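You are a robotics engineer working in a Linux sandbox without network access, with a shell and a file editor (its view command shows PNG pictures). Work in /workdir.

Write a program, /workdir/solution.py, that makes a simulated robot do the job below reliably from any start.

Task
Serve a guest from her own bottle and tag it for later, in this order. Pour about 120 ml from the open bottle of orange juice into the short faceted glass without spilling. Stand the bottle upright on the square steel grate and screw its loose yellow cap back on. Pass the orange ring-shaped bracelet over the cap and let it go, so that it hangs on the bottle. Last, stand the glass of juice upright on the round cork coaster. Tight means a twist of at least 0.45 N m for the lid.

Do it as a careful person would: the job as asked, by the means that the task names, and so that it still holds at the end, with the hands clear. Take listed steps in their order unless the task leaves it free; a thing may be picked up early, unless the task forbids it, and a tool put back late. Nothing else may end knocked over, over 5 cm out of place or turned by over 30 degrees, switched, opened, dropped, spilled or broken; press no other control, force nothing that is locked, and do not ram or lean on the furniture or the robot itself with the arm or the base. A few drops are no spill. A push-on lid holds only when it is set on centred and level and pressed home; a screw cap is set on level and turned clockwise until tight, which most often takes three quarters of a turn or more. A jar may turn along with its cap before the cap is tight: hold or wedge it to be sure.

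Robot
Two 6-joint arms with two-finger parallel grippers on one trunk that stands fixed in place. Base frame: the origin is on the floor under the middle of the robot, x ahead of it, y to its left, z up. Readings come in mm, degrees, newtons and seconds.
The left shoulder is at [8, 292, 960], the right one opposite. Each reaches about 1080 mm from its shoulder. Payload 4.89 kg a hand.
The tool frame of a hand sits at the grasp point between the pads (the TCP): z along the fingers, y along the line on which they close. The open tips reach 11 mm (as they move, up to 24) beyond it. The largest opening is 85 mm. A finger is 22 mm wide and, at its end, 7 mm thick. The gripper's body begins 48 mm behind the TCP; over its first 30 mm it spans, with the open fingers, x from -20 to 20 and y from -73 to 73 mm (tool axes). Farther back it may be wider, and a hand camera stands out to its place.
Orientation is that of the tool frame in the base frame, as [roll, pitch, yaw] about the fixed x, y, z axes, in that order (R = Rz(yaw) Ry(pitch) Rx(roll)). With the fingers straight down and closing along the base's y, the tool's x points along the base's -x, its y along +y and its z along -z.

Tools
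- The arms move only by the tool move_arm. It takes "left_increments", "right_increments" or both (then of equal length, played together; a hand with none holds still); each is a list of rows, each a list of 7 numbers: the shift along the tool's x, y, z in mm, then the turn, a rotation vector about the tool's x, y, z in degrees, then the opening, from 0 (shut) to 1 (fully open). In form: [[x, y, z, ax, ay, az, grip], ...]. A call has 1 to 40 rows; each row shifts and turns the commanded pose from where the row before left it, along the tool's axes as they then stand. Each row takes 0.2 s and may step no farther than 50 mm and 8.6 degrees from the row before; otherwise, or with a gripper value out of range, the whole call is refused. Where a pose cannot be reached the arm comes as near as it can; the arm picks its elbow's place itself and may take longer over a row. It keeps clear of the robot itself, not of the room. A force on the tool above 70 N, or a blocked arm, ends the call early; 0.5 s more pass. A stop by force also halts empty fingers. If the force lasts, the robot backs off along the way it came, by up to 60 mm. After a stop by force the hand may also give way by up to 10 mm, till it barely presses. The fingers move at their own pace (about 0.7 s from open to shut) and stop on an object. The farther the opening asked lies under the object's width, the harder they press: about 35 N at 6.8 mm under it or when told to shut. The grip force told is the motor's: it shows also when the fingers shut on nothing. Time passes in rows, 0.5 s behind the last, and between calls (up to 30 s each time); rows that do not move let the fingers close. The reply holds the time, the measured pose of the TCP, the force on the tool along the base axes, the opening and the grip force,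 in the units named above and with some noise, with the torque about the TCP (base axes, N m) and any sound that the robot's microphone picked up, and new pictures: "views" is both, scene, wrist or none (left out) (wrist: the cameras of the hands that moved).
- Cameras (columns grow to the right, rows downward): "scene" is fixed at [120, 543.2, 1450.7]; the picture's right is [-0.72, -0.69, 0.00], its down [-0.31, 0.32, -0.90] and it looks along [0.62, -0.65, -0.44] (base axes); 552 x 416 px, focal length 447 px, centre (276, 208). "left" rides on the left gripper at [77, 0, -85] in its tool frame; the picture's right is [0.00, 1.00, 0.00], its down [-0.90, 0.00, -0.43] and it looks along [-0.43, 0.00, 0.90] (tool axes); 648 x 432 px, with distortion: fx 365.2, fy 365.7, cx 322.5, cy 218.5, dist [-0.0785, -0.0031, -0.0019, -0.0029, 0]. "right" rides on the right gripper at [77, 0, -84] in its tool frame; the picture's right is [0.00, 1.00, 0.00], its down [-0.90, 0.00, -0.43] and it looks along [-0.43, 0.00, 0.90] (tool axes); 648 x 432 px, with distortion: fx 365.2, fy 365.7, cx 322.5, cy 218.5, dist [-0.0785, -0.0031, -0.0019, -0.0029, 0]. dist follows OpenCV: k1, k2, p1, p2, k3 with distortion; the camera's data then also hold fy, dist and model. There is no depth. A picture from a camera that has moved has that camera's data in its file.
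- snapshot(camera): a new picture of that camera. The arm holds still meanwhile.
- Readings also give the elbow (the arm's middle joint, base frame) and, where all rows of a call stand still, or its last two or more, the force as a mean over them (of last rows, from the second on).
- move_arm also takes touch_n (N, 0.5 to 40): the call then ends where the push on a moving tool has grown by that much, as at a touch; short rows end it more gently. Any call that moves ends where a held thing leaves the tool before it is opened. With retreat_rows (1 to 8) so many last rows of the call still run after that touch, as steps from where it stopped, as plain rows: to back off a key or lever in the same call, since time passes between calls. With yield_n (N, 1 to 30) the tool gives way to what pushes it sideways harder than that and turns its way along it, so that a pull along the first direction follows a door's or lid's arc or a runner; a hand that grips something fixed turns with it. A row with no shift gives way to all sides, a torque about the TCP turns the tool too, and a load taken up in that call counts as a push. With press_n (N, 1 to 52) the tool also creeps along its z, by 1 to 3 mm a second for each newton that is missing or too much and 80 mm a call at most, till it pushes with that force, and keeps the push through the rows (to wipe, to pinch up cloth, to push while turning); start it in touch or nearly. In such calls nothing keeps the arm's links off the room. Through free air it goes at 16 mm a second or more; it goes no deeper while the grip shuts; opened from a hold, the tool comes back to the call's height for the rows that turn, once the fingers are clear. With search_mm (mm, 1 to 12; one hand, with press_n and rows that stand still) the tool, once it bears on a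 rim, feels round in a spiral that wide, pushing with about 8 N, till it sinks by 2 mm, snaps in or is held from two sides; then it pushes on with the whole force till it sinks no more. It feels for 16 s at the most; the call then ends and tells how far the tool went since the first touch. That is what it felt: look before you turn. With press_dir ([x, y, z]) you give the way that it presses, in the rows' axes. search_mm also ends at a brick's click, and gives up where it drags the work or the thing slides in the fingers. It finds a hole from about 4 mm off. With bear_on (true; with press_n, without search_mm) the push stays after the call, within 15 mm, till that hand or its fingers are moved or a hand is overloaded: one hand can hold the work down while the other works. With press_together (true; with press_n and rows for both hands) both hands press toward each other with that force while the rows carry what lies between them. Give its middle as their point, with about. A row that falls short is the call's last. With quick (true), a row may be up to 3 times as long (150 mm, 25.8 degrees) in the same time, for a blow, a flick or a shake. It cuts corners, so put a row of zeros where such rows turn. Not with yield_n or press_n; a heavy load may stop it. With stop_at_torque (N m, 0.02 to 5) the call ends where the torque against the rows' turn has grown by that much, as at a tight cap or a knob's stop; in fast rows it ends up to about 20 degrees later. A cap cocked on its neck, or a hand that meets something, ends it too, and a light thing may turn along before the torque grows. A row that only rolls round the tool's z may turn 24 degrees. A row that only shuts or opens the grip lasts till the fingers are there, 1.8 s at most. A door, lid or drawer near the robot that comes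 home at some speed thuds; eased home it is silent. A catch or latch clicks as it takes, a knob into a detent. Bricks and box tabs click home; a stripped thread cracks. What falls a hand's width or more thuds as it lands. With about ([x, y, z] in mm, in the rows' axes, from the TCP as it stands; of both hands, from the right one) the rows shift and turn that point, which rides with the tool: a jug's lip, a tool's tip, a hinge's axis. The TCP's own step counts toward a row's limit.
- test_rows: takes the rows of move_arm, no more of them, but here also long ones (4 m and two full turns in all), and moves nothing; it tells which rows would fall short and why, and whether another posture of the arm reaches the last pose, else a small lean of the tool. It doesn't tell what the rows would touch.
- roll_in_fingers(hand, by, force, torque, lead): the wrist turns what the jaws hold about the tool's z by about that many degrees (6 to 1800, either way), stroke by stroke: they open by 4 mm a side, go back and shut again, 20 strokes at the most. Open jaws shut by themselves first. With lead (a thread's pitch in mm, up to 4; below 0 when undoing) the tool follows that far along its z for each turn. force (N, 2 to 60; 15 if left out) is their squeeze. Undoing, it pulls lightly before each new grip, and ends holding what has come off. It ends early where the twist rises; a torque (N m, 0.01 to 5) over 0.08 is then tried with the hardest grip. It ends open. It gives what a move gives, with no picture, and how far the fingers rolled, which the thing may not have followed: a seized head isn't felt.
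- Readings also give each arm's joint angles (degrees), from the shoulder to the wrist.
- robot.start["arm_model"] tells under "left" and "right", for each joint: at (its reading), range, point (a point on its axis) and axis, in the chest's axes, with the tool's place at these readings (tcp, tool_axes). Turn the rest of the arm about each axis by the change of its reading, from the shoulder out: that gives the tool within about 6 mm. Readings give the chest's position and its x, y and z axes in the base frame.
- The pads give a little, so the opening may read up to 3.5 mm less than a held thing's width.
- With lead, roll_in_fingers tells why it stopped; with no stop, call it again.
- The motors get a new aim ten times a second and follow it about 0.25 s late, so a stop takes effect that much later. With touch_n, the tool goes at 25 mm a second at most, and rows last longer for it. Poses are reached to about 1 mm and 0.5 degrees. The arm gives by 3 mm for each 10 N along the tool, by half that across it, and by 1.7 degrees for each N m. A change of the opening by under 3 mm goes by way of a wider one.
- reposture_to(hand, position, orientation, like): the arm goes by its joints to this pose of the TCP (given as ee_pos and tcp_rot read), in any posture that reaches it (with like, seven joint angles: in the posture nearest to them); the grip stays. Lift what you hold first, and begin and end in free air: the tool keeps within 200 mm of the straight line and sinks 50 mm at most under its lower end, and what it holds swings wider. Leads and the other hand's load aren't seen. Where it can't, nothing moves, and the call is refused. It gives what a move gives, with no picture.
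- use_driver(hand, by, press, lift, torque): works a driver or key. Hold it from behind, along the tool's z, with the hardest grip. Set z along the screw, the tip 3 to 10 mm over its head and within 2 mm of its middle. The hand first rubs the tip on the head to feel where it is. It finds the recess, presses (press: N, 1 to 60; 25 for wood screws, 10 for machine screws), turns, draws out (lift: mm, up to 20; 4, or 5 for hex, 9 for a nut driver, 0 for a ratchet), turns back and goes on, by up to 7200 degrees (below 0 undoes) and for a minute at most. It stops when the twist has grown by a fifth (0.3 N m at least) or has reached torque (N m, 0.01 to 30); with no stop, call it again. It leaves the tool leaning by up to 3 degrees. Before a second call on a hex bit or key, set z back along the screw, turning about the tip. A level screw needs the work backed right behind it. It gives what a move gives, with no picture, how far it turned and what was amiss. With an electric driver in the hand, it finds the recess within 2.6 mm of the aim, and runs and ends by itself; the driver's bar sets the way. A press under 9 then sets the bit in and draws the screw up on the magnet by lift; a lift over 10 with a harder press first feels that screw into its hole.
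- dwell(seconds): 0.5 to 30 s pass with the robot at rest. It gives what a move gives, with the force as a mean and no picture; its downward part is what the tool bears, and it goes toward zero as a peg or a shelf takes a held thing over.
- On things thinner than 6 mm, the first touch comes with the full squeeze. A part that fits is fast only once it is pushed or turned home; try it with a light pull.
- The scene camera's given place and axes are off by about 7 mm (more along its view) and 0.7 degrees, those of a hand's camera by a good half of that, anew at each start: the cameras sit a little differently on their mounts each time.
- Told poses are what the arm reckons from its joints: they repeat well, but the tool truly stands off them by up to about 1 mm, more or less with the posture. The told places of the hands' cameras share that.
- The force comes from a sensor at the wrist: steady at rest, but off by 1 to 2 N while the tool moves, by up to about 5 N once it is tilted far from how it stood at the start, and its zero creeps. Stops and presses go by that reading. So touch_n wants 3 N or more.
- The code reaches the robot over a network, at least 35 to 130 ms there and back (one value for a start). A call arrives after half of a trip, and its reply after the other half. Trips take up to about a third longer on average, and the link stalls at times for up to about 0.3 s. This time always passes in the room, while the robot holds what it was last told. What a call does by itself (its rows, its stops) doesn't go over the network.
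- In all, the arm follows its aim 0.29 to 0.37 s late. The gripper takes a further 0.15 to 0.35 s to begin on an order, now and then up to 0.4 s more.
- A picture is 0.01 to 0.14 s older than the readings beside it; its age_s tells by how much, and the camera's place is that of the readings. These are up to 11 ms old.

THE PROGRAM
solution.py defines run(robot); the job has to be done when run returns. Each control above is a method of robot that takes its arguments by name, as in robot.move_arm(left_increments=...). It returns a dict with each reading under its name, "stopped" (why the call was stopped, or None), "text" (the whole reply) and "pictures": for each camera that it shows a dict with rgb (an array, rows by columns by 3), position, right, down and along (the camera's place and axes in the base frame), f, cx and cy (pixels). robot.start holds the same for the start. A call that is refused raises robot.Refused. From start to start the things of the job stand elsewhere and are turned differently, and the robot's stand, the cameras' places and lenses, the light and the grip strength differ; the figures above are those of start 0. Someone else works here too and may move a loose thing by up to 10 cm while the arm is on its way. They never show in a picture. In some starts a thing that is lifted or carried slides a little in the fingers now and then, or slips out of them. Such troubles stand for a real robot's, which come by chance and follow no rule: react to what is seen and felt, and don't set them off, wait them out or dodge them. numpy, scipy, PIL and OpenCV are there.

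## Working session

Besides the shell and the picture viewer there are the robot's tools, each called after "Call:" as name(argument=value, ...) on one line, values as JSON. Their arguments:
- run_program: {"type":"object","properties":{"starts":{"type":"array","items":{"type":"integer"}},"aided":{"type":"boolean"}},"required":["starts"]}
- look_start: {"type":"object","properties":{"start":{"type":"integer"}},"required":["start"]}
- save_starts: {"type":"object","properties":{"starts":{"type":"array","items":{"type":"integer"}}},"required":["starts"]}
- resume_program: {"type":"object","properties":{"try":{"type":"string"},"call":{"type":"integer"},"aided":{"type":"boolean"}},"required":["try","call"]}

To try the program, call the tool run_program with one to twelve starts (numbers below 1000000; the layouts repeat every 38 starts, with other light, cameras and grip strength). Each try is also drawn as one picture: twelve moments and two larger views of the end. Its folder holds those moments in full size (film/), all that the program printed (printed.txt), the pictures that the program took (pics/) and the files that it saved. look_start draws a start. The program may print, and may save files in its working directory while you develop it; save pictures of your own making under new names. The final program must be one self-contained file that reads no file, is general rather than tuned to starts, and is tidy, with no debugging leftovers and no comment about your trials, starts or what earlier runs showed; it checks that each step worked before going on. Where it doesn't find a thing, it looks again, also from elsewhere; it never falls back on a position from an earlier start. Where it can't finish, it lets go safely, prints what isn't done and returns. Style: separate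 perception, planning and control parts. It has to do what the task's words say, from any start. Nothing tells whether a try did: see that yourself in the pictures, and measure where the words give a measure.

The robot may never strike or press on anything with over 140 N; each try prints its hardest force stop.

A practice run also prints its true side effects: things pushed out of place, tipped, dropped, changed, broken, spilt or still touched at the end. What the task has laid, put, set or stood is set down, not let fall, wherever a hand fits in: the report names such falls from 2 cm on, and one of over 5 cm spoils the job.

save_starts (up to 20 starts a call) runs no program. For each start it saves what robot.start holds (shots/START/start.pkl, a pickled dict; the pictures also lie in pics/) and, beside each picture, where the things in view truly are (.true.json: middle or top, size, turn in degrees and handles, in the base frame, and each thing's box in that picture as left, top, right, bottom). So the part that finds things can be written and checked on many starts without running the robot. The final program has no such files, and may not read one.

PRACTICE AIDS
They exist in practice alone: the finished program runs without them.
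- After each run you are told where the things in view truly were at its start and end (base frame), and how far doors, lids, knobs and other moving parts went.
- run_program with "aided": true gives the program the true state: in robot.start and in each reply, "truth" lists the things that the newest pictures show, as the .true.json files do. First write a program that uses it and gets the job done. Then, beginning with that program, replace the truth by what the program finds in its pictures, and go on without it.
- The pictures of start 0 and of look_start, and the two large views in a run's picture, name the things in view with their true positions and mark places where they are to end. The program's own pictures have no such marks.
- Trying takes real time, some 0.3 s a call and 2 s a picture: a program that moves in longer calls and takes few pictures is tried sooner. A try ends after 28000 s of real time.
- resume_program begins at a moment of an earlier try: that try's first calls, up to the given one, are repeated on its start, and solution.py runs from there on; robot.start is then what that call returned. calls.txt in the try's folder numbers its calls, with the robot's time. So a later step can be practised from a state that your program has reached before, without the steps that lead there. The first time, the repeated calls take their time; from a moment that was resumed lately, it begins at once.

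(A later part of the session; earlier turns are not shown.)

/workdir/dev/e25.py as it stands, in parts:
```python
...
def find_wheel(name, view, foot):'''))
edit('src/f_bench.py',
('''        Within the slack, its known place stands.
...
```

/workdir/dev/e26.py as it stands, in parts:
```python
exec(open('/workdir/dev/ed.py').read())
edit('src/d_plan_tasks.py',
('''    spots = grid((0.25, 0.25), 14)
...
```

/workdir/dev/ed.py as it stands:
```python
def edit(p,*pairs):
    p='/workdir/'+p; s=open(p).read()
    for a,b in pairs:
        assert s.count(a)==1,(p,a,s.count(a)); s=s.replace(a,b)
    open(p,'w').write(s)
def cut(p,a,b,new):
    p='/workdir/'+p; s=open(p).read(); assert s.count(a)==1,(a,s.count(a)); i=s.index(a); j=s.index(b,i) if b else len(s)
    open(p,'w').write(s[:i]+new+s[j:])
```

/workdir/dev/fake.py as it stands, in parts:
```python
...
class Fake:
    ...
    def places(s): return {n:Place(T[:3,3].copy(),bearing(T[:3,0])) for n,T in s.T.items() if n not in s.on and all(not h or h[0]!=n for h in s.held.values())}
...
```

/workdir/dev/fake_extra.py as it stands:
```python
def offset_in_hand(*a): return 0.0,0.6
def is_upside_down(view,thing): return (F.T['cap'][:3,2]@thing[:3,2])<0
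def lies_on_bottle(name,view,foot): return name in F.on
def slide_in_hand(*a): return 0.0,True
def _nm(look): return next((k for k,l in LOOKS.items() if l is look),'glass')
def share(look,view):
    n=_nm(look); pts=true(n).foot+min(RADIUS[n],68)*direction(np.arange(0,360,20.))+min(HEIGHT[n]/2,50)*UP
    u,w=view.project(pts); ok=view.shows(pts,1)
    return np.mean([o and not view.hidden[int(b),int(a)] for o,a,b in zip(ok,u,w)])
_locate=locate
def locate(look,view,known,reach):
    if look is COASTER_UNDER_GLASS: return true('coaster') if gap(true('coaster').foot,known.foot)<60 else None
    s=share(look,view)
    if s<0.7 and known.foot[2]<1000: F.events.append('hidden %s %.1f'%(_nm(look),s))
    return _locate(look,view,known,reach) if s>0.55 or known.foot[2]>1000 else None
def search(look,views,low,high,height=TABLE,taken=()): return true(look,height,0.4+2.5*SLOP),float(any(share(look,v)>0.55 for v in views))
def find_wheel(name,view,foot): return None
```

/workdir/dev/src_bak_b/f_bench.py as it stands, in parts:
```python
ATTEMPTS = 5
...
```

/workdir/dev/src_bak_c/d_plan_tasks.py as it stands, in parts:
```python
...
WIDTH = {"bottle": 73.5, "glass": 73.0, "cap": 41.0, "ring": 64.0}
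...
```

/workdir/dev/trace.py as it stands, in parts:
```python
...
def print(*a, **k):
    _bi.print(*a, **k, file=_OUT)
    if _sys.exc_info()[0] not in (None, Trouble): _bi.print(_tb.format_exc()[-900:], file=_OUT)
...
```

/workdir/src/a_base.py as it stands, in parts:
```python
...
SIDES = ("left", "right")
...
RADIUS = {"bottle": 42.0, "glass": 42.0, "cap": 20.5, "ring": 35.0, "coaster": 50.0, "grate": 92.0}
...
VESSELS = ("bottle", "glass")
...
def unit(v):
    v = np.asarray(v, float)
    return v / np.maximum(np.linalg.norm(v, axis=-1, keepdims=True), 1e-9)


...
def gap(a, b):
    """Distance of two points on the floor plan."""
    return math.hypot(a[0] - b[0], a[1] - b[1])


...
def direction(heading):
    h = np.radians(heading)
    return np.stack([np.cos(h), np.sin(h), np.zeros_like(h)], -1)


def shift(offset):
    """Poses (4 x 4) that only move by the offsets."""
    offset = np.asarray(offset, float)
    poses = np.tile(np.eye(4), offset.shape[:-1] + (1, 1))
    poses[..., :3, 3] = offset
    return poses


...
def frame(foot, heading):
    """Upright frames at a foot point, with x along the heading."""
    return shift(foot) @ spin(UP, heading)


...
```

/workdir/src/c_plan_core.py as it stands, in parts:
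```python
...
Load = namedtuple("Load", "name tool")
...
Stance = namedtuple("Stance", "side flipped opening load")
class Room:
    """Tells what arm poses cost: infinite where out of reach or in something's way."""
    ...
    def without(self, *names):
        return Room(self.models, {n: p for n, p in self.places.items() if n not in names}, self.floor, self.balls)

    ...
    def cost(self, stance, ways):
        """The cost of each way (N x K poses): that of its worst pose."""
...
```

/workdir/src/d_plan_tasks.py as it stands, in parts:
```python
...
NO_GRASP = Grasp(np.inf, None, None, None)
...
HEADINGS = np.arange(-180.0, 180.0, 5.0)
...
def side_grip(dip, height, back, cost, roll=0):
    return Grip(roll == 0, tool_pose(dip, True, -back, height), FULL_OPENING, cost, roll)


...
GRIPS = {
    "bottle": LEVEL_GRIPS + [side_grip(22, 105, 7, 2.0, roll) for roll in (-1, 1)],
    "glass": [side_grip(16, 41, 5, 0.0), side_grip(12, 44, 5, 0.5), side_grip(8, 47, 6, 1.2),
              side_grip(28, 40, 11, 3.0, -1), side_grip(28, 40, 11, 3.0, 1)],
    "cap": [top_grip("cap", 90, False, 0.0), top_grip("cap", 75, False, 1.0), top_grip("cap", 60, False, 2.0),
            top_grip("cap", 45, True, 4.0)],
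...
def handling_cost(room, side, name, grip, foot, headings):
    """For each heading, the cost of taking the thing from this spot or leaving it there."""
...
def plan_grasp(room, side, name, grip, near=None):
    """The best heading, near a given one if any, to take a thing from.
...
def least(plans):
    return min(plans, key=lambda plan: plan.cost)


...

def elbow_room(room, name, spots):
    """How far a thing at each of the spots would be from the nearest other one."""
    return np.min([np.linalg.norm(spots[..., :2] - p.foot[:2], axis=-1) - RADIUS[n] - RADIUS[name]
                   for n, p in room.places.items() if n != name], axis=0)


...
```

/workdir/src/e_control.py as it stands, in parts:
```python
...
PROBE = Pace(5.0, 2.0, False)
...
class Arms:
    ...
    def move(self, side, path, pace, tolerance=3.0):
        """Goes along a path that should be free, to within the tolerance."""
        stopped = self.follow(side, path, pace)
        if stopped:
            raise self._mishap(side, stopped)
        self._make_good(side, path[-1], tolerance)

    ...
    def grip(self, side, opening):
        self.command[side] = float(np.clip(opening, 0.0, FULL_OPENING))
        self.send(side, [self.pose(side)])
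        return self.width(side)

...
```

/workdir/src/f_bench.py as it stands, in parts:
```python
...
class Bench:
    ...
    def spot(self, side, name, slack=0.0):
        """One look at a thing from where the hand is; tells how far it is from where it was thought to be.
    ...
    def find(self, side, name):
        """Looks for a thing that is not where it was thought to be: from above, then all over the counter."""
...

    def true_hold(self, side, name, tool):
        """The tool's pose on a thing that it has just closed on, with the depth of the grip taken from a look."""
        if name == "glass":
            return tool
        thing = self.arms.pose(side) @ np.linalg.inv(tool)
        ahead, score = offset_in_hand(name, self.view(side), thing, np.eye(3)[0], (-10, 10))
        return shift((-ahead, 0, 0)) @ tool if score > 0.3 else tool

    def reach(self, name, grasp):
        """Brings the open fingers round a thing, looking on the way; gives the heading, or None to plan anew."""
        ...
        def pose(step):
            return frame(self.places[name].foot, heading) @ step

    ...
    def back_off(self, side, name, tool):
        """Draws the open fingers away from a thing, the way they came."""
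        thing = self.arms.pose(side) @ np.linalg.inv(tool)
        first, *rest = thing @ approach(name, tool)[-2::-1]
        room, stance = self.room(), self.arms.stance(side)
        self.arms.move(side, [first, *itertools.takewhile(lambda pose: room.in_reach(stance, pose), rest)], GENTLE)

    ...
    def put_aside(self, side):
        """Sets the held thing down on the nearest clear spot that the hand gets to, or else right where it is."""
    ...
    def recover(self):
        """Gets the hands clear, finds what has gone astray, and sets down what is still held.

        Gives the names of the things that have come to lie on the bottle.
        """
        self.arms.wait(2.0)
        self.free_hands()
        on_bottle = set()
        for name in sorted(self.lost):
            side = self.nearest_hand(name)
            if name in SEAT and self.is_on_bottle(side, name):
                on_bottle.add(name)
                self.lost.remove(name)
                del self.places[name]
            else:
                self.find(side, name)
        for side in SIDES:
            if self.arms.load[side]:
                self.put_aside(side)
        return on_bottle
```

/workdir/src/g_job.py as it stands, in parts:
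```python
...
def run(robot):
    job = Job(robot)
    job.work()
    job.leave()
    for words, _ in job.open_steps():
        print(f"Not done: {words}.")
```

View /workdir/dev/z.png

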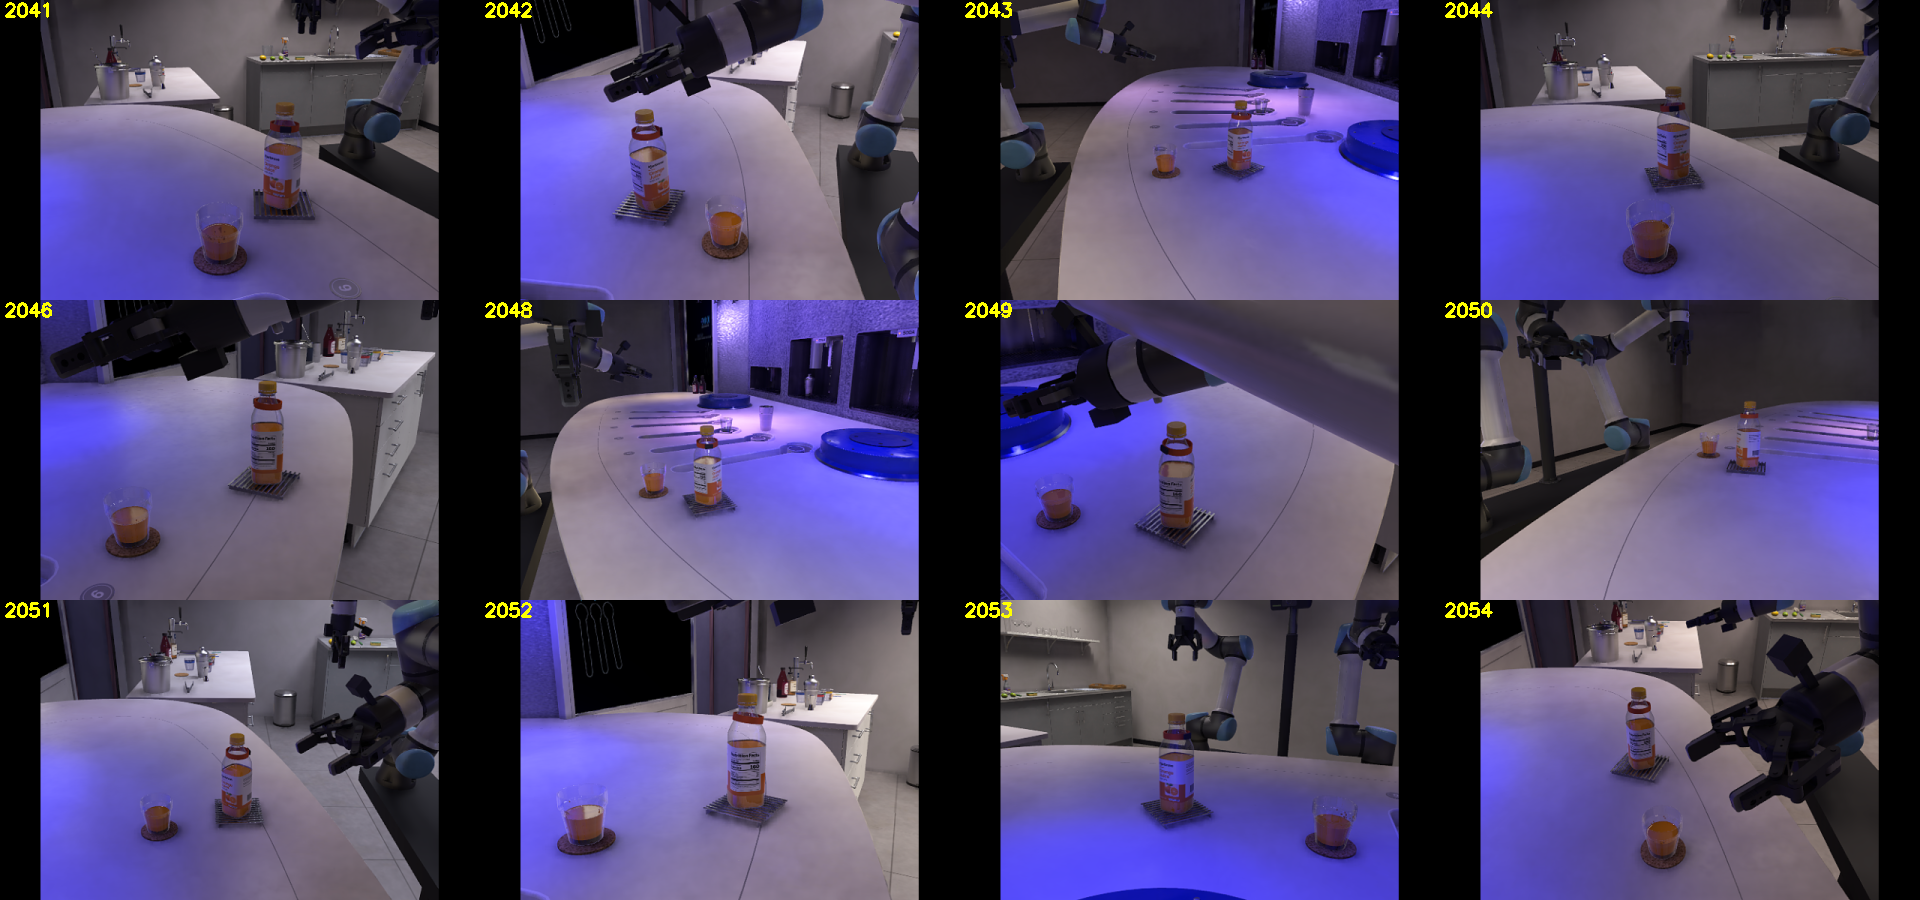

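View /workdir/dev/m.png

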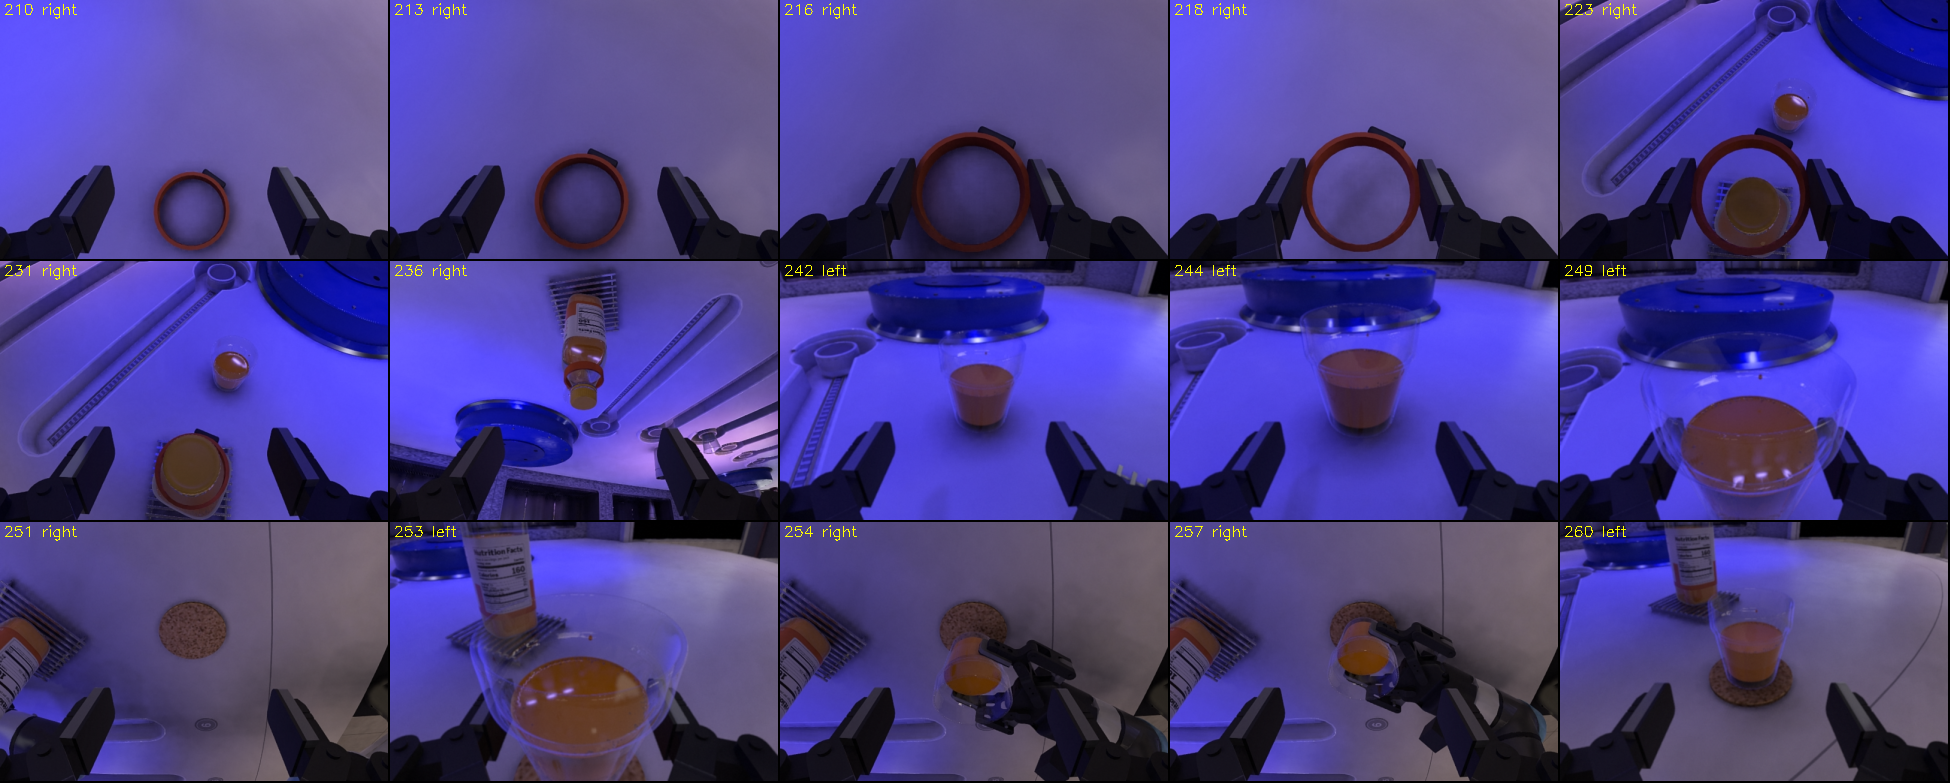

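Call:
run_program(starts=[2055,2056,2057,2058,2060,2061,2062,2063,2064,2066,2067,2068])

```text
start 2055: the program ran to its end; ended at 318 s after 214 calls; force stops 0; side effects: none; picture: runs/032_start2055/film.png
truly, at the start (base frame, mm): orange juice bottle middle [931.0, 3.0, 1016.0], turned 41.0 degrees; faceted glass middle [949.0, 161.0, 945.0], turned -78.0 degrees; drip tray grate middle [679.0, 93.0, 907.0], turned -146.0 degrees; guest bracelet middle [806.0, -237.0, 907.0], turned 166.0 degrees; coaster middle [617.0, 334.0, 903.0], turned 119.0 degrees
truly, at the end (base frame, mm): orange juice bottle middle [680.0, 95.0, 1030.0], turned 37.0 degrees; faceted glass middle [616.0, 334.0, 951.0], turned -63.0 degrees; drip tray grate middle [679.0, 93.0, 907.0], turned -146.0 degrees; guest bracelet middle [679.0, 97.0, 1102.0], turned 176.0 degrees; coaster middle [617.0, 334.0, 903.0], turned 119.0 degrees; lid middle [680.0, 95.0, 1143.0], turned 32.0 degrees
The glass holds about 114 ml.
The cap is tightened with 0.63 N m.

start 2056: the program ran to its end; ended at 232 s after 129 calls; force stops 0; side effects: none; picture: runs/032_start2056/film.png
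truly, at the start (base frame, mm): orange juice bottle middle [1000.0, -346.0, 1016.0], turned -162.0 degrees; faceted glass middle [1044.0, 177.0, 945.0], turned -145.0 degrees; drip tray grate middle [777.0, -63.0, 907.0], turned 93.0 degrees; guest bracelet middle [644.0, -258.0, 907.0], turned -107.0 degrees; coaster middle [635.0, 186.0, 903.0], turned 111.0 degrees
truly, at the end (base frame, mm): orange juice bottle middle [1000.0, -346.0, 1016.0], turned -162.0 degrees; faceted glass middle [1122.0, 138.0, 945.0], turned -143.0 degrees; drip tray grate middle [777.0, -63.0, 907.0], turned 93.0 degrees; guest bracelet middle [644.0, -258.0, 907.0], turned -107.0 degrees; coaster middle [635.0, 186.0, 903.0], turned 111.0 degrees
Setback: there is no way to take the glass.
Setback: there is no way to take the bottle.
Setback: there is no way to take the bottle.
Setback: there is no way to take the bottle.
Setback: there is no way to take the bottle.
Setback: there is no way to take the bottle.
Setback: there is no way to take the bottle.
Setback: there is no way to take the bottle.
Setback: there is no way to take the bottle.
Setback: there is no way to take the bottle.
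Setback: there is no way to take the bottle.
Not done: pour the juice.
Not done: stand the bottle on the grate.
Not done: set the cap on.
Not done: screw the cap tight.
Not done: hang the bracelet on the bottle.
Not done: stand the glass on the coaster.

start 2057: the program ran to its end; ended at 543 s after 324 calls; force stops 0; side effects: none; picture: runs/032_start2057/film.png
truly, at the start (base frame, mm): orange juice bottle middle [970.0, -402.0, 1016.0], turned -17.0 degrees; faceted glass middle [971.0, -57.0, 945.0], turned -71.0 degrees; drip tray grate middle [654.0, -43.0, 907.0], turned 112.0 degrees; guest bracelet middle [1060.0, -245.0, 907.0], turned -93.0 degrees; coaster middle [681.0, 189.0, 903.0], turned 78.0 degrees
truly, at the end (base frame, mm): orange juice bottle middle [653.0, -43.0, 1030.0], turned 29.0 degrees; faceted glass middle [686.0, 189.0, 951.0], turned -23.0 degrees; drip tray grate middle [654.0, -43.0, 907.0], turned 112.0 degrees; guest bracelet middle [650.0, -44.0, 1102.0], turned -72.0 degrees; coaster middle [685.0, 188.0, 903.0], turned 77.0 degrees; lid middle [653.0, -43.0, 1143.0], turned 21.0 degrees
Setback: the glass does not stay in one place.
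Setback: the bottle cannot be tipped over the glass.
The glass holds about 114 ml.
The cap is tightened with 0.72 N m.

start 2058: the program ran to its end; ended at 346 s after 216 calls; force stops 0; side effects: none; picture: runs/032_start2058/film.png
truly, at the start (base frame, mm): orange juice bottle middle [936.0, -96.0, 1016.0], turned 35.0 degrees; faceted glass middle [926.0, 239.0, 945.0], turned 89.0 degrees; drip tray grate middle [720.0, 119.0, 907.0], turned -107.0 degrees; guest bracelet middle [806.0, -198.0, 907.0], turned 164.0 degrees; coaster middle [609.0, 380.0, 903.0], turned 128.0 degrees; lid middle [600.0, -78.0, 907.0], turned -90.0 degrees
truly, at the end (base frame, mm): orange juice bottle middle [718.0, 116.0, 1030.0], turned 57.0 degrees; faceted glass middle [610.0, 376.0, 951.0], turned 110.0 degrees; drip tray grate middle [720.0, 119.0, 907.0], turned -107.0 degrees; guest bracelet middle [717.0, 117.0, 1100.0], turned 174.0 degrees; coaster middle [609.0, 380.0, 903.0], turned 128.0 degrees; lid middle [718.0, 116.0, 1143.0], turned 31.0 degrees
The glass holds about 133 ml.
The cap is tightened with 0.62 N m.

start 2060: the program ran to its end; ended at 368 s after 238 calls; force stops 0; side effects: none; picture: runs/032_start2060/film.png
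truly, at the start (base frame, mm): orange juice bottle middle [890.0, -80.0, 1016.0], turned -163.0 degrees; faceted glass middle [954.0, 113.0, 945.0], turned -124.0 degrees; drip tray grate middle [543.0, 91.0, 907.0], turned -11.0 degrees; guest bracelet middle [599.0, -66.0, 907.0], turned 169.0 degrees; coaster middle [779.0, 155.0, 903.0], turned 116.0 degrees
truly, at the end (base frame, mm): orange juice bottle middle [548.0, 91.0, 1030.0], turned -139.0 degrees; faceted glass middle [780.0, 153.0, 951.0], turned -104.0 degrees; drip tray grate middle [543.0, 91.0, 907.0], turned -11.0 degrees; guest bracelet middle [546.0, 90.0, 1101.0], turned -56.0 degrees; coaster middle [779.0, 153.0, 903.0], turned 116.0 degrees; lid middle [548.0, 91.0, 1143.0], turned 4.0 degrees
The glass holds about 119 ml.
The cap is tightened with 0.69 N m.

start 2061: the program ran to its end; ended at 330 s after 230 calls; force stops 0; side effects: none; picture: runs/032_start2061/film.png
truly, at the start (base frame, mm): orange juice bottle middle [1059.0, -187.0, 1016.0], turned -52.0 degrees; faceted glass middle [866.0, 39.0, 945.0], turned -67.0 degrees; drip tray grate middle [671.0, 77.0, 907.0], turned 25.0 degrees; guest bracelet middle [770.0, -142.0, 907.0], turned 153.0 degrees; coaster middle [879.0, 306.0, 903.0], turned -97.0 degrees
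truly, at the end (base frame, mm): orange juice bottle middle [673.0, 75.0, 1030.0], turned -47.0 degrees; faceted glass middle [878.0, 306.0, 951.0], turned -22.0 degrees; drip tray grate middle [671.0, 77.0, 907.0], turned 25.0 degrees; guest bracelet middle [672.0, 77.0, 1102.0], turned 179.0 degrees; coaster middle [880.0, 306.0, 903.0], turned -97.0 degrees; lid middle [673.0, 75.0, 1143.0], turned -23.0 degrees
The glass holds about 117 ml.
The cap is tightened with 0.71 N m.

start 2062: the program ran to its end; ended at 340 s after 218 calls; force stops 0; side effects: none; picture: runs/032_start2062/film.png
truly, at the start (base frame, mm): orange juice bottle middle [758.0, -144.0, 1016.0], turned 57.0 degrees; faceted glass middle [563.0, 254.0, 945.0], turned 94.0 degrees; drip tray grate middle [727.0, 35.0, 907.0], turned 179.0 degrees; guest bracelet middle [578.0, -208.0, 907.0], turned 151.0 degrees; coaster middle [687.0, 196.0, 903.0], turned 102.0 degrees
truly, at the end (base frame, mm): orange juice bottle middle [727.0, 34.0, 1030.0], turned 86.0 degrees; faceted glass middle [690.0, 195.0, 951.0], turned 84.0 degrees; drip tray grate middle [727.0, 35.0, 907.0], turned 179.0 degrees; guest bracelet middle [726.0, 36.0, 1102.0], turned -167.0 degrees; coaster middle [687.0, 195.0, 903.0], turned 102.0 degrees; lid middle [727.0, 34.0, 1143.0], turned 23.0 degrees
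The glass holds about 128 ml.
The cap is tightened with 0.71 N m.

start 2063: the program ran to its end; ended at 330 s after 229 calls; force stops 0; side effects: none; picture: runs/032_start2063/film.png
truly, at the start (base frame, mm): orange juice bottle middle [900.0, 12.0, 1016.0], turned 120.0 degrees; faceted glass middle [913.0, 275.0, 945.0], turned -117.0 degrees; drip tray grate middle [480.0, 131.0, 907.0], turned -89.0 degrees; guest bracelet middle [442.0, -233.0, 907.0], turned -8.0 degrees; coaster middle [511.0, 272.0, 903.0], turned -81.0 degrees; lid middle [600.0, 16.0, 907.0], turned -90.0 degrees
truly, at the end (base frame, mm): orange juice bottle middle [484.0, 129.0, 1030.0], turned 155.0 degrees; faceted glass middle [513.0, 274.0, 951.0], turned -107.0 degrees; drip tray grate middle [480.0, 131.0, 907.0], turned -89.0 degrees; guest bracelet middle [485.0, 127.0, 1101.0], turned 16.0 degrees; coaster middle [511.0, 272.0, 903.0], turned -81.0 degrees; lid middle [484.0, 129.0, 1143.0], turned 46.0 degrees
truly, parts that move: lane six cup carrier slides from 0 (shut) to 607 (open) mm: 0 at the start, 0 to 0 on the way, 0 at the end
The glass holds about 124 ml.
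The cap is tightened with 0.71 N m.

start 2064: the program ran to its end; ended at 338 s after 226 calls; force stops 0; side effects: none; picture: runs/032_start2064/film.png
truly, at the start (base frame, mm): orange juice bottle middle [962.0, -3.0, 1016.0], turned -129.0 degrees; faceted glass middle [967.0, 301.0, 945.0], turned 76.0 degrees; drip tray grate middle [635.0, 161.0, 907.0], turned 115.0 degrees; guest bracelet middle [844.0, -291.0, 907.0], turned 109.0 degrees; coaster middle [972.0, 155.0, 903.0], turned -172.0 degrees
truly, at the end (base frame, mm): orange juice bottle middle [639.0, 157.0, 1030.0], turned -119.0 degrees; faceted glass middle [972.0, 154.0, 951.0], turned 56.0 degrees; drip tray grate middle [635.0, 161.0, 907.0], turned 115.0 degrees; guest bracelet middle [640.0, 158.0, 1100.0], turned 152.0 degrees; coaster middle [972.0, 155.0, 903.0], turned -172.0 degrees; lid middle [639.0, 157.0, 1143.0], turned 30.0 degrees
The glass holds about 121 ml.
The cap is tightened with 0.62 N m.

start 2066: the program ran to its end; ended at 319 s after 212 calls; force stops 0; side effects: none; picture: runs/032_start2066/film.png
truly, at the start (base frame, mm): orange juice bottle middle [817.0, -134.0, 1016.0], turned -75.0 degrees; faceted glass middle [968.0, 207.0, 945.0], turned -9.0 degrees; drip tray grate middle [688.0, 20.0, 907.0], turned 169.0 degrees; guest bracelet middle [669.0, -296.0, 907.0], turned -72.0 degrees; coaster middle [811.0, 233.0, 903.0], turned 168.0 degrees
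truly, at the end (base frame, mm): orange juice bottle middle [689.0, 18.0, 1030.0], turned -30.0 degrees; faceted glass middle [810.0, 232.0, 951.0], turned 17.0 degrees; drip tray grate middle [688.0, 20.0, 907.0], turned 169.0 degrees; guest bracelet middle [687.0, 16.0, 1102.0], turned -47.0 degrees; coaster middle [811.0, 233.0, 903.0], turned 168.0 degrees; lid middle [689.0, 18.0, 1143.0], turned 1.0 degrees
The glass holds about 126 ml.
The cap is tightened with 0.64 N m.

start 2067: the program ran to its end; ended at 323 s after 204 calls; force stops 0; side effects: none; picture: runs/032_start2067/film.png
truly, at the start (base frame, mm): orange juice bottle middle [930.0, -71.0, 1016.0], turned 99.0 degrees; faceted glass middle [862.0, 238.0, 945.0], turned 141.0 degrees; drip tray grate middle [613.0, 186.0, 907.0], turned -17.0 degrees; guest bracelet middle [582.0, -360.0, 907.0], turned 48.0 degrees; coaster middle [445.0, 78.0, 903.0], turned 143.0 degrees; lid middle [600.0, -47.0, 907.0], turned -90.0 degrees
truly, at the end (base frame, mm): orange juice bottle middle [613.0, 188.0, 1030.0], turned 134.0 degrees; faceted glass middle [446.0, 76.0, 951.0], turned 141.0 degrees; drip tray grate middle [613.0, 186.0, 907.0], turned -17.0 degrees; guest bracelet middle [615.0, 188.0, 1100.0], turned 77.0 degrees; coaster middle [445.0, 78.0, 903.0], turned 144.0 degrees; lid middle [613.0, 188.0, 1143.0], turned 26.0 degrees
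The glass holds about 116 ml.
The cap is tightened with 0.65 N m.

start 2068: the program ran to its end; ended at 340 s after 222 calls; force stops 0; side effects: none; picture: runs/032_start2068/film.png
truly, at the start (base frame, mm): orange juice bottle middle [921.0, -167.0, 1016.0], turned 108.0 degrees; faceted glass middle [886.0, 43.0, 945.0], turned 60.0 degrees; drip tray grate middle [706.0, -1.0, 907.0], turned -92.0 degrees; guest bracelet middle [656.0, -394.0, 907.0], turned -134.0 degrees; coaster middle [639.0, 179.0, 903.0], turned -112.0 degrees; lid middle [578.0, -100.0, 907.0], turned -90.0 degrees
truly, at the end (base frame, mm): orange juice bottle middle [705.0, 1.0, 1030.0], turned 122.0 degrees; faceted glass middle [633.0, 176.0, 951.0], turned 85.0 degrees; drip tray grate middle [706.0, -1.0, 907.0], turned -92.0 degrees; guest bracelet middle [702.0, 1.0, 1101.0], turned -99.0 degrees; coaster middle [639.0, 179.0, 903.0], turned -112.0 degrees
The glass holds about 116 ml.
The cap is tightened with 0.69 N m.
```

```bash
cd /workdir; sed -n 1,82p dev/fake.py | cut -c1-220; sed -n 94,140p dev/fake.py | cut -c1-220
```

```text
"""Kinematic stand-in for the robot, with perception replaced by the truth: checks planning and the job's logic."""
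import sys,glob,pickle,json,time,traceback
for f in sorted(glob.glob('/workdir/src/*.py')): exec(compile(open(f).read(),f,'exec'))
np.set_printoptions(precision=1,suppress=True,linewidth=200)
import warnings; warnings.simplefilter('ignore')
LAY=pickle.load(open('/workdir/dev/layouts.pkl','rb'))
import os; SLOP=float(os.environ.get('SLOP',0))
class Refused(Exception): pass
class Fake:
    Refused=Refused
    def __init__(s,k,seed=0,push=0,drop=0):
        s.start=pickle.load(open(f'/workdir/shots/{k}/start.pkl','rb')); s.r={a:b for a,b in s.start.items() if a!='pictures'}
        s.M={a:ArmModel(s.start,a) for a in SIDES}; s.rng=np.random.default_rng(seed*100+k)
        s.T={n:frame(np.array(p[0]),p[1]) for n,p in LAY[k%38].items()}; s.pose={}; s.flip={a:False for a in SIDES}; s.w={a:85. for a in SIDES}
        for a in SIDES:
            P=shift(s.r[a+'_ee_pos']); P[:3,:3]=Rotation.from_euler('xyz',s.r[a+'_tcp_rot'],degrees=True).as_matrix(); s.pose[a]=P
        s.held={a:None for a in SIDES}; s.t=0; s.on=set(); s.angle=0; s.ml=0; s.push=push; s.drop=drop; s.events=[]; s.calls=0; s.upside=False
    def places(s): return {n:Place(T[:3,3].copy(),bearing(T[:3,0])) for n,T in s.T.items() if n not in s.on and all(not h or h[0]!=n for h in s.held.values())}
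    def reply(s,stopped=None):
        s.calls+=1
        for a in SIDES:
            P=s.pose[a]; j=s.M[a].solve(P[None],s.flip[a])[0][0]
            s.r.update({a+'_ee_pos':P[:3,3].tolist(),a+'_tcp_rot':Rotation.from_matrix(P[:3,:3]).as_euler('xyz',degrees=True).tolist(),a+'_grip_width':s.w[a],a+'_joint angles':[*j[:2],0,*j[2:]],
              a+'_torque':[0,0,min(.7,max(0,s.angle-265)*.03) if s.held[a] and s.held[a][0]=='cap' else 0]})
        return {**s.r,'time':s.t,'stopped':stopped}
    def ground(s,n,T):
        if n in SEAT and 'bottle' in s.places() and gap(T[:3,3],s.T['bottle'][:3,3])<12: return s.T['bottle'][2,3]+SEAT[n]+(4 if n=='ring' else 0)
        return ground_under(Room(s.M,{k:v for k,v in s.places().items() if k!=n}),T[:3,3])[2]
    def move_arm(s,about=None,touch_n=None,stop_at_torque=None,press_n=None,press_dir=None,**kw):
        (key,rows),=kw.items(); a=key.split('_')[0]; assert 1<=len(rows)<=40,len(rows); s.t+=0.8
        for row in rows:
            if np.linalg.norm(row[:3])>50 or np.linalg.norm(row[3:6])>8.6 or not 0<=row[6]<=1: raise Refused(str(row))
            D=shift(row[:3]); D[:3,:3]=Rotation.from_rotvec(row[3:6],degrees=True).as_matrix()
            if about is not None: D=shift(about)@D@shift(-np.array(about))
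            P=s.pose[a]@D; j=s.M[a].solve(P[None],s.flip[a])[0][0]; s.t+=0.2
            if not np.isfinite(j).all() or abs(j[5])>175: s.events.append('unreachable %s %s %s'%(a,j,[f.name for f in traceback.extract_stack()[-9:-4]])); return s.reply()
            h=s.held[a]; s.pose[a]=P
            if h and h[0]=='cap' and about is not None:
                s.angle+=np.linalg.norm(row[3:6])
                if stop_at_torque and s.angle>272: return s.reply('torque')
            elif h:
                s.T[h[0]]=T=P@h[1]
                if h[0]=='bottle':
                    for n in s.on: s.T[n]=T@shift(SEAT[n]*UP)
                    s.ml=max(s.ml,s.ml+0.3*(23*(math.degrees(math.acos(min(1,T[2,2])))-73)-s.ml))
                if touch_n and T[2,3]-(HEIGHT[h[0]] if T[2,2]<0 else 0)<s.ground(h[0],T): return s.reply('as much as was asked')
                if s.drop and h[0] in SEAT and T[2,3]>980 and s.rng.random()<0.03:
                    p=T[:3,3]+s.rng.normal(0,50,3); p[2]=900
                    if elbow_room(Room(s.M,s.places()),h[0],p)>5:
                        s.drop-=1; s.T[h[0]]=frame(p,0.); s.held[a]=None; s.w[a]=0; s.events.append('drop '+h[0])
                        if h[0]=='cap' and s.rng.random()<0.6: s.T['cap']=s.T['cap']@shift(15*UP)@spin((1,0,0),180.); s.events.append('upside')
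                        return s.reply('the held thing left the tool')
            near={n:p for n,p in s.places().items() if np.linalg.norm(P[:3,3]-p.foot)<260 and n!='grate'}
            if s.push and near and s.rng.random()<0.02:
                n=min(near,key=lambda n:gap(near[n].foot,P[:3,3])); p=near[n].foot+s.rng.uniform(40,100)*direction(s.rng.uniform(0,360))
                if np.linalg.norm(P[:3,3]-near[n].foot)>170 and near[n].foot[2]<901 and p[0]<1080 and elbow_room(Room(s.M,s.places()),n,p)>25 and not (n=='glass' and s.ml):
                    s.push-=1; s.T[n][:3,3]=p; s.events.append('push '+n)
            c=row[6]*85
            if h and c>s.w[a]:
                s.held[a]=None; n=h[0]
                if not any(s.held[b] and s.held[b][0]==n for b in SIDES) and n not in s.on:
                    T=s.T[n]; g=s.ground(n,T); up=HEIGHT[n]*(T[2,2]<0)
                    if T[2,3]-up-g>8: s.events.append('FALL %s %.0f'%(n,T[2,3]-g))
                    T[2,3]=g+up
                    if g>1000: s.on.add(n)
            if not s.held[a]:
                s.w[a]=c
                for n in WIDTH:
                    q=(np.linalg.inv(s.T[n])@P)[:3,3]
                    if c<WIDTH[n] and np.hypot(*q[:2])<22 and 0<q[2]+(20 if HEIGHT[n]<20 else 0)<HEIGHT[n]+(55 if HEIGHT[n]<20 else -30) and not (n=='ring' and n in s.on):
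                        s.held[a]=(n,np.linalg.inv(P)@s.T[n]); s.w[a]=WIDTH[n]
        if SLOP and about is None and np.abs(np.array(rows)[:,:6]).max()>0.5:
            h=s.held[a]; k=SLOP*(0.3 if h and h[0] in SEAT else 1)
            D=shift(np.clip(s.rng.normal(0,1.3*k,3),-3*k,3*k)); D[:3,:3]=Rotation.from_rotvec(s.rng.normal(0,0.3*k,3),degrees=True).as_matrix()
            if np.isfinite(s.M[a].solve((s.pose[a]@D)[None],s.flip[a])[0]).all():
                s.pose[a]=s.pose[a]@D
                if h: s.T[h[0]]=s.pose[a]@h[1]
        return s.reply()
    def dwell(s,seconds): s.t+=seconds; return s.reply()
    def snapshot(s,camera): s.t+=0.3; return {'pictures':{camera:s.start['pictures'][camera]}}
    def reposture_to(s,hand,position,orientation,like):
        P=shift(position); P[:3,:3]=Rotation.from_euler('xyz',orientation,degrees=True).as_matrix(); s.pose[hand]=P; s.flip[hand]=like[5]<0; s.t+=4; return s.reply()
def mount_from_pads(views,told): return told
def chip_yaw(views,foot): return true('ring').yaw
exec(open('/workdir/dev/fake_extra.py').read())
if __name__=='__main__':
    seed,push,drop=map(int,sys.argv[1:4]); ks=[int(a) for a in sys.argv[4:]] or range(38); P0=print
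    for k in ks:
        F=Fake(k,seed,push,drop); out=[]; print=lambda *a:str(a[0]).startswith('The ') or out.append(' '.join(map(str,a))); t=time.time()
        try: run(F)
        except Exception: out.append(traceback.format_exc()[-700:])
        ok=gap(F.T['bottle'][:3,3],F.T['grate'][:3,3])<15 and gap(F.T['glass'][:3,3],F.T['coaster'][:3,3])<15 and F.on=={'cap','ring'} and F.angle>280
        P0(k,'ok' if ok else 'FAILED','ml %.0f t %.0f calls %d cpu %.0f'%(F.ml,F.t,F.calls,time.time()-t),F.events[:6] or '',out[:5] or '',flush=True)
```

View /workdir/runs/032_start2056/film.png

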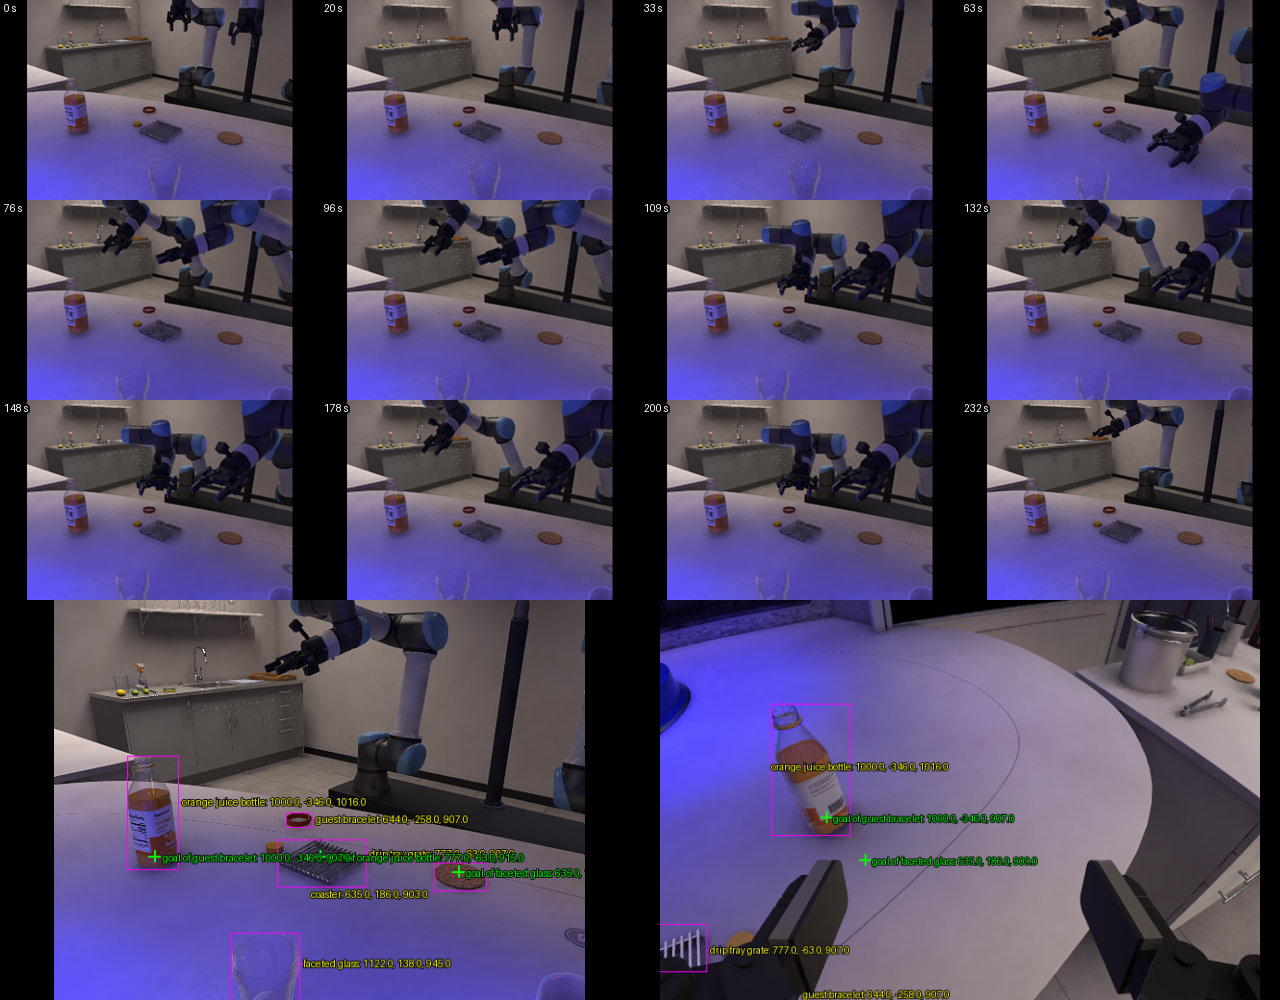

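```bash
cd /workdir; cat > dev/t110.py <<'E'
import sys; sys.argv=['x']
exec(open('/workdir/dev/fake.py').read().split("if __name__")[0])
F=Fake(4); M=F.M['left']; print(M.base,M.upper,M.fore,M.wrist_link,M.hand_length,M.offsets,M.limits)
room=Room(F.M,{})
d=unit(np.array([1122,138,960.])-M.base); d[2]=0; print('dist',gap((1122,138),M.base))
def far(name,grip):
    lo,hi=900,1300
    for _ in range(10):
        m=(lo+hi)/2; f=M.base+m*unit(d); f[2]=900
        ok=np.isfinite(handling_cost(room,'left',name,grip,f,HEADINGS)).any()
        lo,hi=(m,hi) if ok else (lo,m)
    return lo
for n in GRIPS:
    print(n,['%.0f'%far(n,g) for g in GRIPS[n]])
for dip in (0,5,10,15,20,25,30,35,40,45):
    print(dip,[(h,['%.0f'%far('glass',side_grip(dip,h,11,0,r)) for r in (0,1)]) for h in (40,50,70,80)])
for k in range(38):
    F=Fake(k); print(k,{n:int(min(gap(p.foot,F.M[s].base) for s in SIDES)) for n,p in F.places().items() if min(gap(p.foot,F.M[s].base) for s in SIDES)>960},end='; ')
E
python dev/t110.py
```

```text
[ 60.2 420.1 960. ] 424.96045550436804 391.9960778959204 99.98082027373493 242.04902 [-138.   -7.   -7. -134.] [[ -20.  170.]
 [ -95.  112.]
 [   2.  164.]
 [ -66.  273.]
 [-170.  170.]
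 [-175.  175.]]
dist 1098.635358069273
bottle ['1050', '1056', '1066', '1088']
glass ['1016', '1029', '1043', '1072', '1093']
cap ['900', '947', '1012', '1062']
ring ['900', '947', '1011', '1051', '1075']
0 [(40, ['900', '900']), (50, ['900', '900']), (70, ['1066', '900']), (80, ['1064', '900'])]
5 [(40, ['900', '900']), (50, ['900', '900']), (70, ['1052', '900']), (80, ['1050', '900'])]
10 [(40, ['900', '900']), (50, ['1041', '900']), (70, ['1036', '900']), (80, ['1034', '900'])]
15 [(40, ['1026', '1009']), (50, ['1023', '1009']), (70, ['1019', '1016']), (80, ['1016', '1033'])]
20 [(40, ['1007', '1021']), (50, ['1005', '1041']), (70, ['1000', '1090']), (80, ['996', '1089'])]
25 [(40, ['987', '1079']), (50, ['984', '1095']), (70, ['979', '1093']), (80, ['976', '1093'])]
30 [(40, ['966', '1092']), (50, ['963', '1091']), (70, ['957', '1090']), (80, ['954', '1089'])]
35 [(40, ['943', '1088']), (50, ['940', '1088']), (70, ['934', '1085']), (80, ['930', '1084'])]
40 [(40, ['920', '1080']), (50, ['917', '1079']), (70, ['910', '1076']), (80, ['907', '1075'])]
45 [(40, ['900', '1069']), (50, ['900', '1068']), (70, ['900', '1064']), (80, ['900', '1062'])]
0 {'bottle': 970}; 1 {'bottle': 1025, 'glass': 1048}; 2 {}; 3 {'bottle': 965}; 4 {'glass': 1013}; 5 {'glass': 980, 'ring': 1015}; 6 {}; 7 {'bottle': 994, 'glass': 1035}; 8 {}; 9 {'bottle': 1025}; 10 {}; 11 {}; 12 {'bottle': 993}; 13 {}; 14 {}; 15 {}; 16 {}; 17 {}; 18 {'bottle': 973, 'glass': 1010}; 19 {'bottle': 1040, 'ring': 1057}; 20 {'glass': 1044, 'ring': 993}; 21 {}; 22 {'bottle': 1010, 'glass': 1026}; 23 {'bottle': 1012, 'glass': 967}; 24 {}; 25 {'glass': 985}; 26 {'glass': 978}; 27 {'bottle': 1001}; 28 {'bottle': 1009}; 29 {'glass': 1028}; 30 {'glass': 1010}; 31 {'glass': 987}; 32 {'bottle': 982}; 33 {'coaster': 1024}; 34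 {'bottle': 1013}; 35 {}; 36 {}; 37 {'glass': 1017}; 
```

```bash
cd /workdir; cp -r src dev/src_bak_f; cat > dev/e27.py <<'E'
exec(open('/workdir/dev/ed.py').read())
edit('src/d_plan_tasks.py',
('''def elbow_room(room, name, spots):''','''def plan_drawing(room, name):
    """A grasp by the very finger tips on a thing that is beyond the proper grips, and the way to slide it closer."""
    def best_of(grips):
        return least(plan_grasp(room, side, name, grip) for side in SIDES for grip in grips)

    if np.isfinite(best_of(GRIPS[name]).cost):
        return NO_GRASP, None
    longest = [side_grip(25, 50, 11, 0.0, roll) for roll in (-1, 1)] if name in VESSELS else GRIPS[name][-1:]
    for short in np.arange(0.0, 0.75 * RADIUS[name], 5.0):
        grasp = best_of([grip._replace(tool=shift((-short, 0, 0)) @ grip.tool) for grip in longest])
        if np.isfinite(grasp.cost):
            loaded = Stance(grasp.side, False, WIDTH[name], Load(name, grasp.grip.tool))
            steps = np.outer(np.arange(30.0, 121.0, 15.0), -direction(grasp.heading))
            poses = frame(room.places[name].foot + steps, grasp.heading) @ grasp.grip.tool
            free = np.logical_and.accumulate(np.isfinite(room.without(name).cost(loaded, poses[:, None])))
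            if free.any():
                return grasp, steps[free][-1]
    return NO_GRASP, None


def elbow_room(room, name, spots):'''))
edit('src/f_bench.py',
('''    def true_hold(self, side, name, tool):''','''    def draw_near(self, name):
        """Slides a thing closer if it stands too far off to be taken properly."""
        arms = self.arms
        for _ in range(ATTEMPTS):
            grasp, step = plan_drawing(self.room(), name)
            if step is None:
                return
            if self.reach(name, grasp) is None:
                continue
            side, place = grasp.side, self.places[name]
            if arms.grip(side, 0.0) > WIDTH[name] / 2:
                arms.move(side, [shift(step) @ arms.pose(side)], PROBE)
                self.places[name] = place._replace(foot=place.foot + step)
            arms.grip(side, grasp.grip.opening)
            self.back_off(side, name, grasp.grip.tool)
            if not np.isfinite(self.spot(side, name)):
                self.find(side, name)

    def true_hold(self, side, name, tool):'''),
('''        """Gets the hands clear, finds what has gone astray, and sets down what is still held.
''','''        """Gets the hands clear, finds what has gone astray, sets down what is held and gets all things in reach.
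'''),
('''                self.put_aside(side)
        return on_bottle''','''                self.put_aside(side)
        for name in sorted(self.places.keys() & GRIPS.keys()):
            self.draw_near(name)
        return on_bottle'''))
E
python dev/e27.py; cat > dev/t111.py <<'E'
import sys; sys.argv=['x']
exec(open('/workdir/dev/fake.py').read().split("if __name__")[0])
P0=print
for k,n,p in ((4,'glass',(1122,138)),(4,'glass',(1140,138)),(19,'ring',(1085,-25)),(19,'bottle',(1125,148)),(9,'bottle',(1130,-187)),(1,'glass',(1145,174))):
    F=Fake(k,1,0,0); F.T[n][:2,3]=p; out=[]; print=lambda *a:str(a[0]).startswith('The ') or out.append(' '.join(map(str,a))); t=time.time()
    g,step=plan_drawing(Room(F.M,F.places()),n); P0(k,n,int(min(gap(p,F.M[s].base) for s in SIDES)),g.side,g.grip and g.grip.tool[:3,3],g.heading,step,'%.1f s'%(time.time()-t),flush=True)
    run(F)
    ok=gap(F.T['bottle'][:3,3],F.T['grate'][:3,3])<15 and gap(F.T['glass'][:3,3],F.T['coaster'][:3,3])<15 and F.on=={'cap','ring'} and F.angle>280
    P0('   ','ok' if ok else 'FAILED','t %.0f cpu %.0f'%(F.t,time.time()-t),F.events[:6] or '',out[:4] or '',flush=True)
E
sed -i 's/np.hypot(\*q\[:2\])<22 and/np.hypot(*q[:2])<(42 if n in VESSELS else 36 if n=="ring" else 22) and/' dev/fake.py
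timeout 400 python dev/t111.py
```

```text
4 glass 1098 left [-16.   0.  50.] -25.0 [-108.8   50.7   -0. ] 0.0 s
    ok t 376 cpu 8  ['Setback: there is no way to take the bottle.']
4 glass 1116 left [-36.   0.  50.] -25.0 [-108.8   50.7   -0. ] 0.0 s
    ok t 376 cpu 7  ['Setback: there is no way to take the bottle.']
19 ring 1098 right [-30.4   0.   21.5] 30.0 [-103.9  -60.    -0. ] 0.0 s
    ok t 346 cpu 6  ['Setback: there is no way to take the ring.']
19 bottle 1099 None None None None 0.0 s
    FAILED t 165 cpu 19  ['Setback: there is no way to take the bottle.', 'Setback: there is no way to take the bottle.', 'Setback: there is no way to take the bottle.', 'Setback: there is no way to take the bottle.']
9 bottle 1095 right [-16.   0.  50.] 28.0 [-106.   -56.3   -0. ] 0.0 s
    ok t 362 cpu 8  ['Setback: there is no way to take the bottle.']
1 glass 1112 left [-41.   0.  50.] -30.0 [-103.9   60.    -0. ] 0.0 s
    ok t 406 cpu 9  ['Setback: there is no way to take the bottle.']
```

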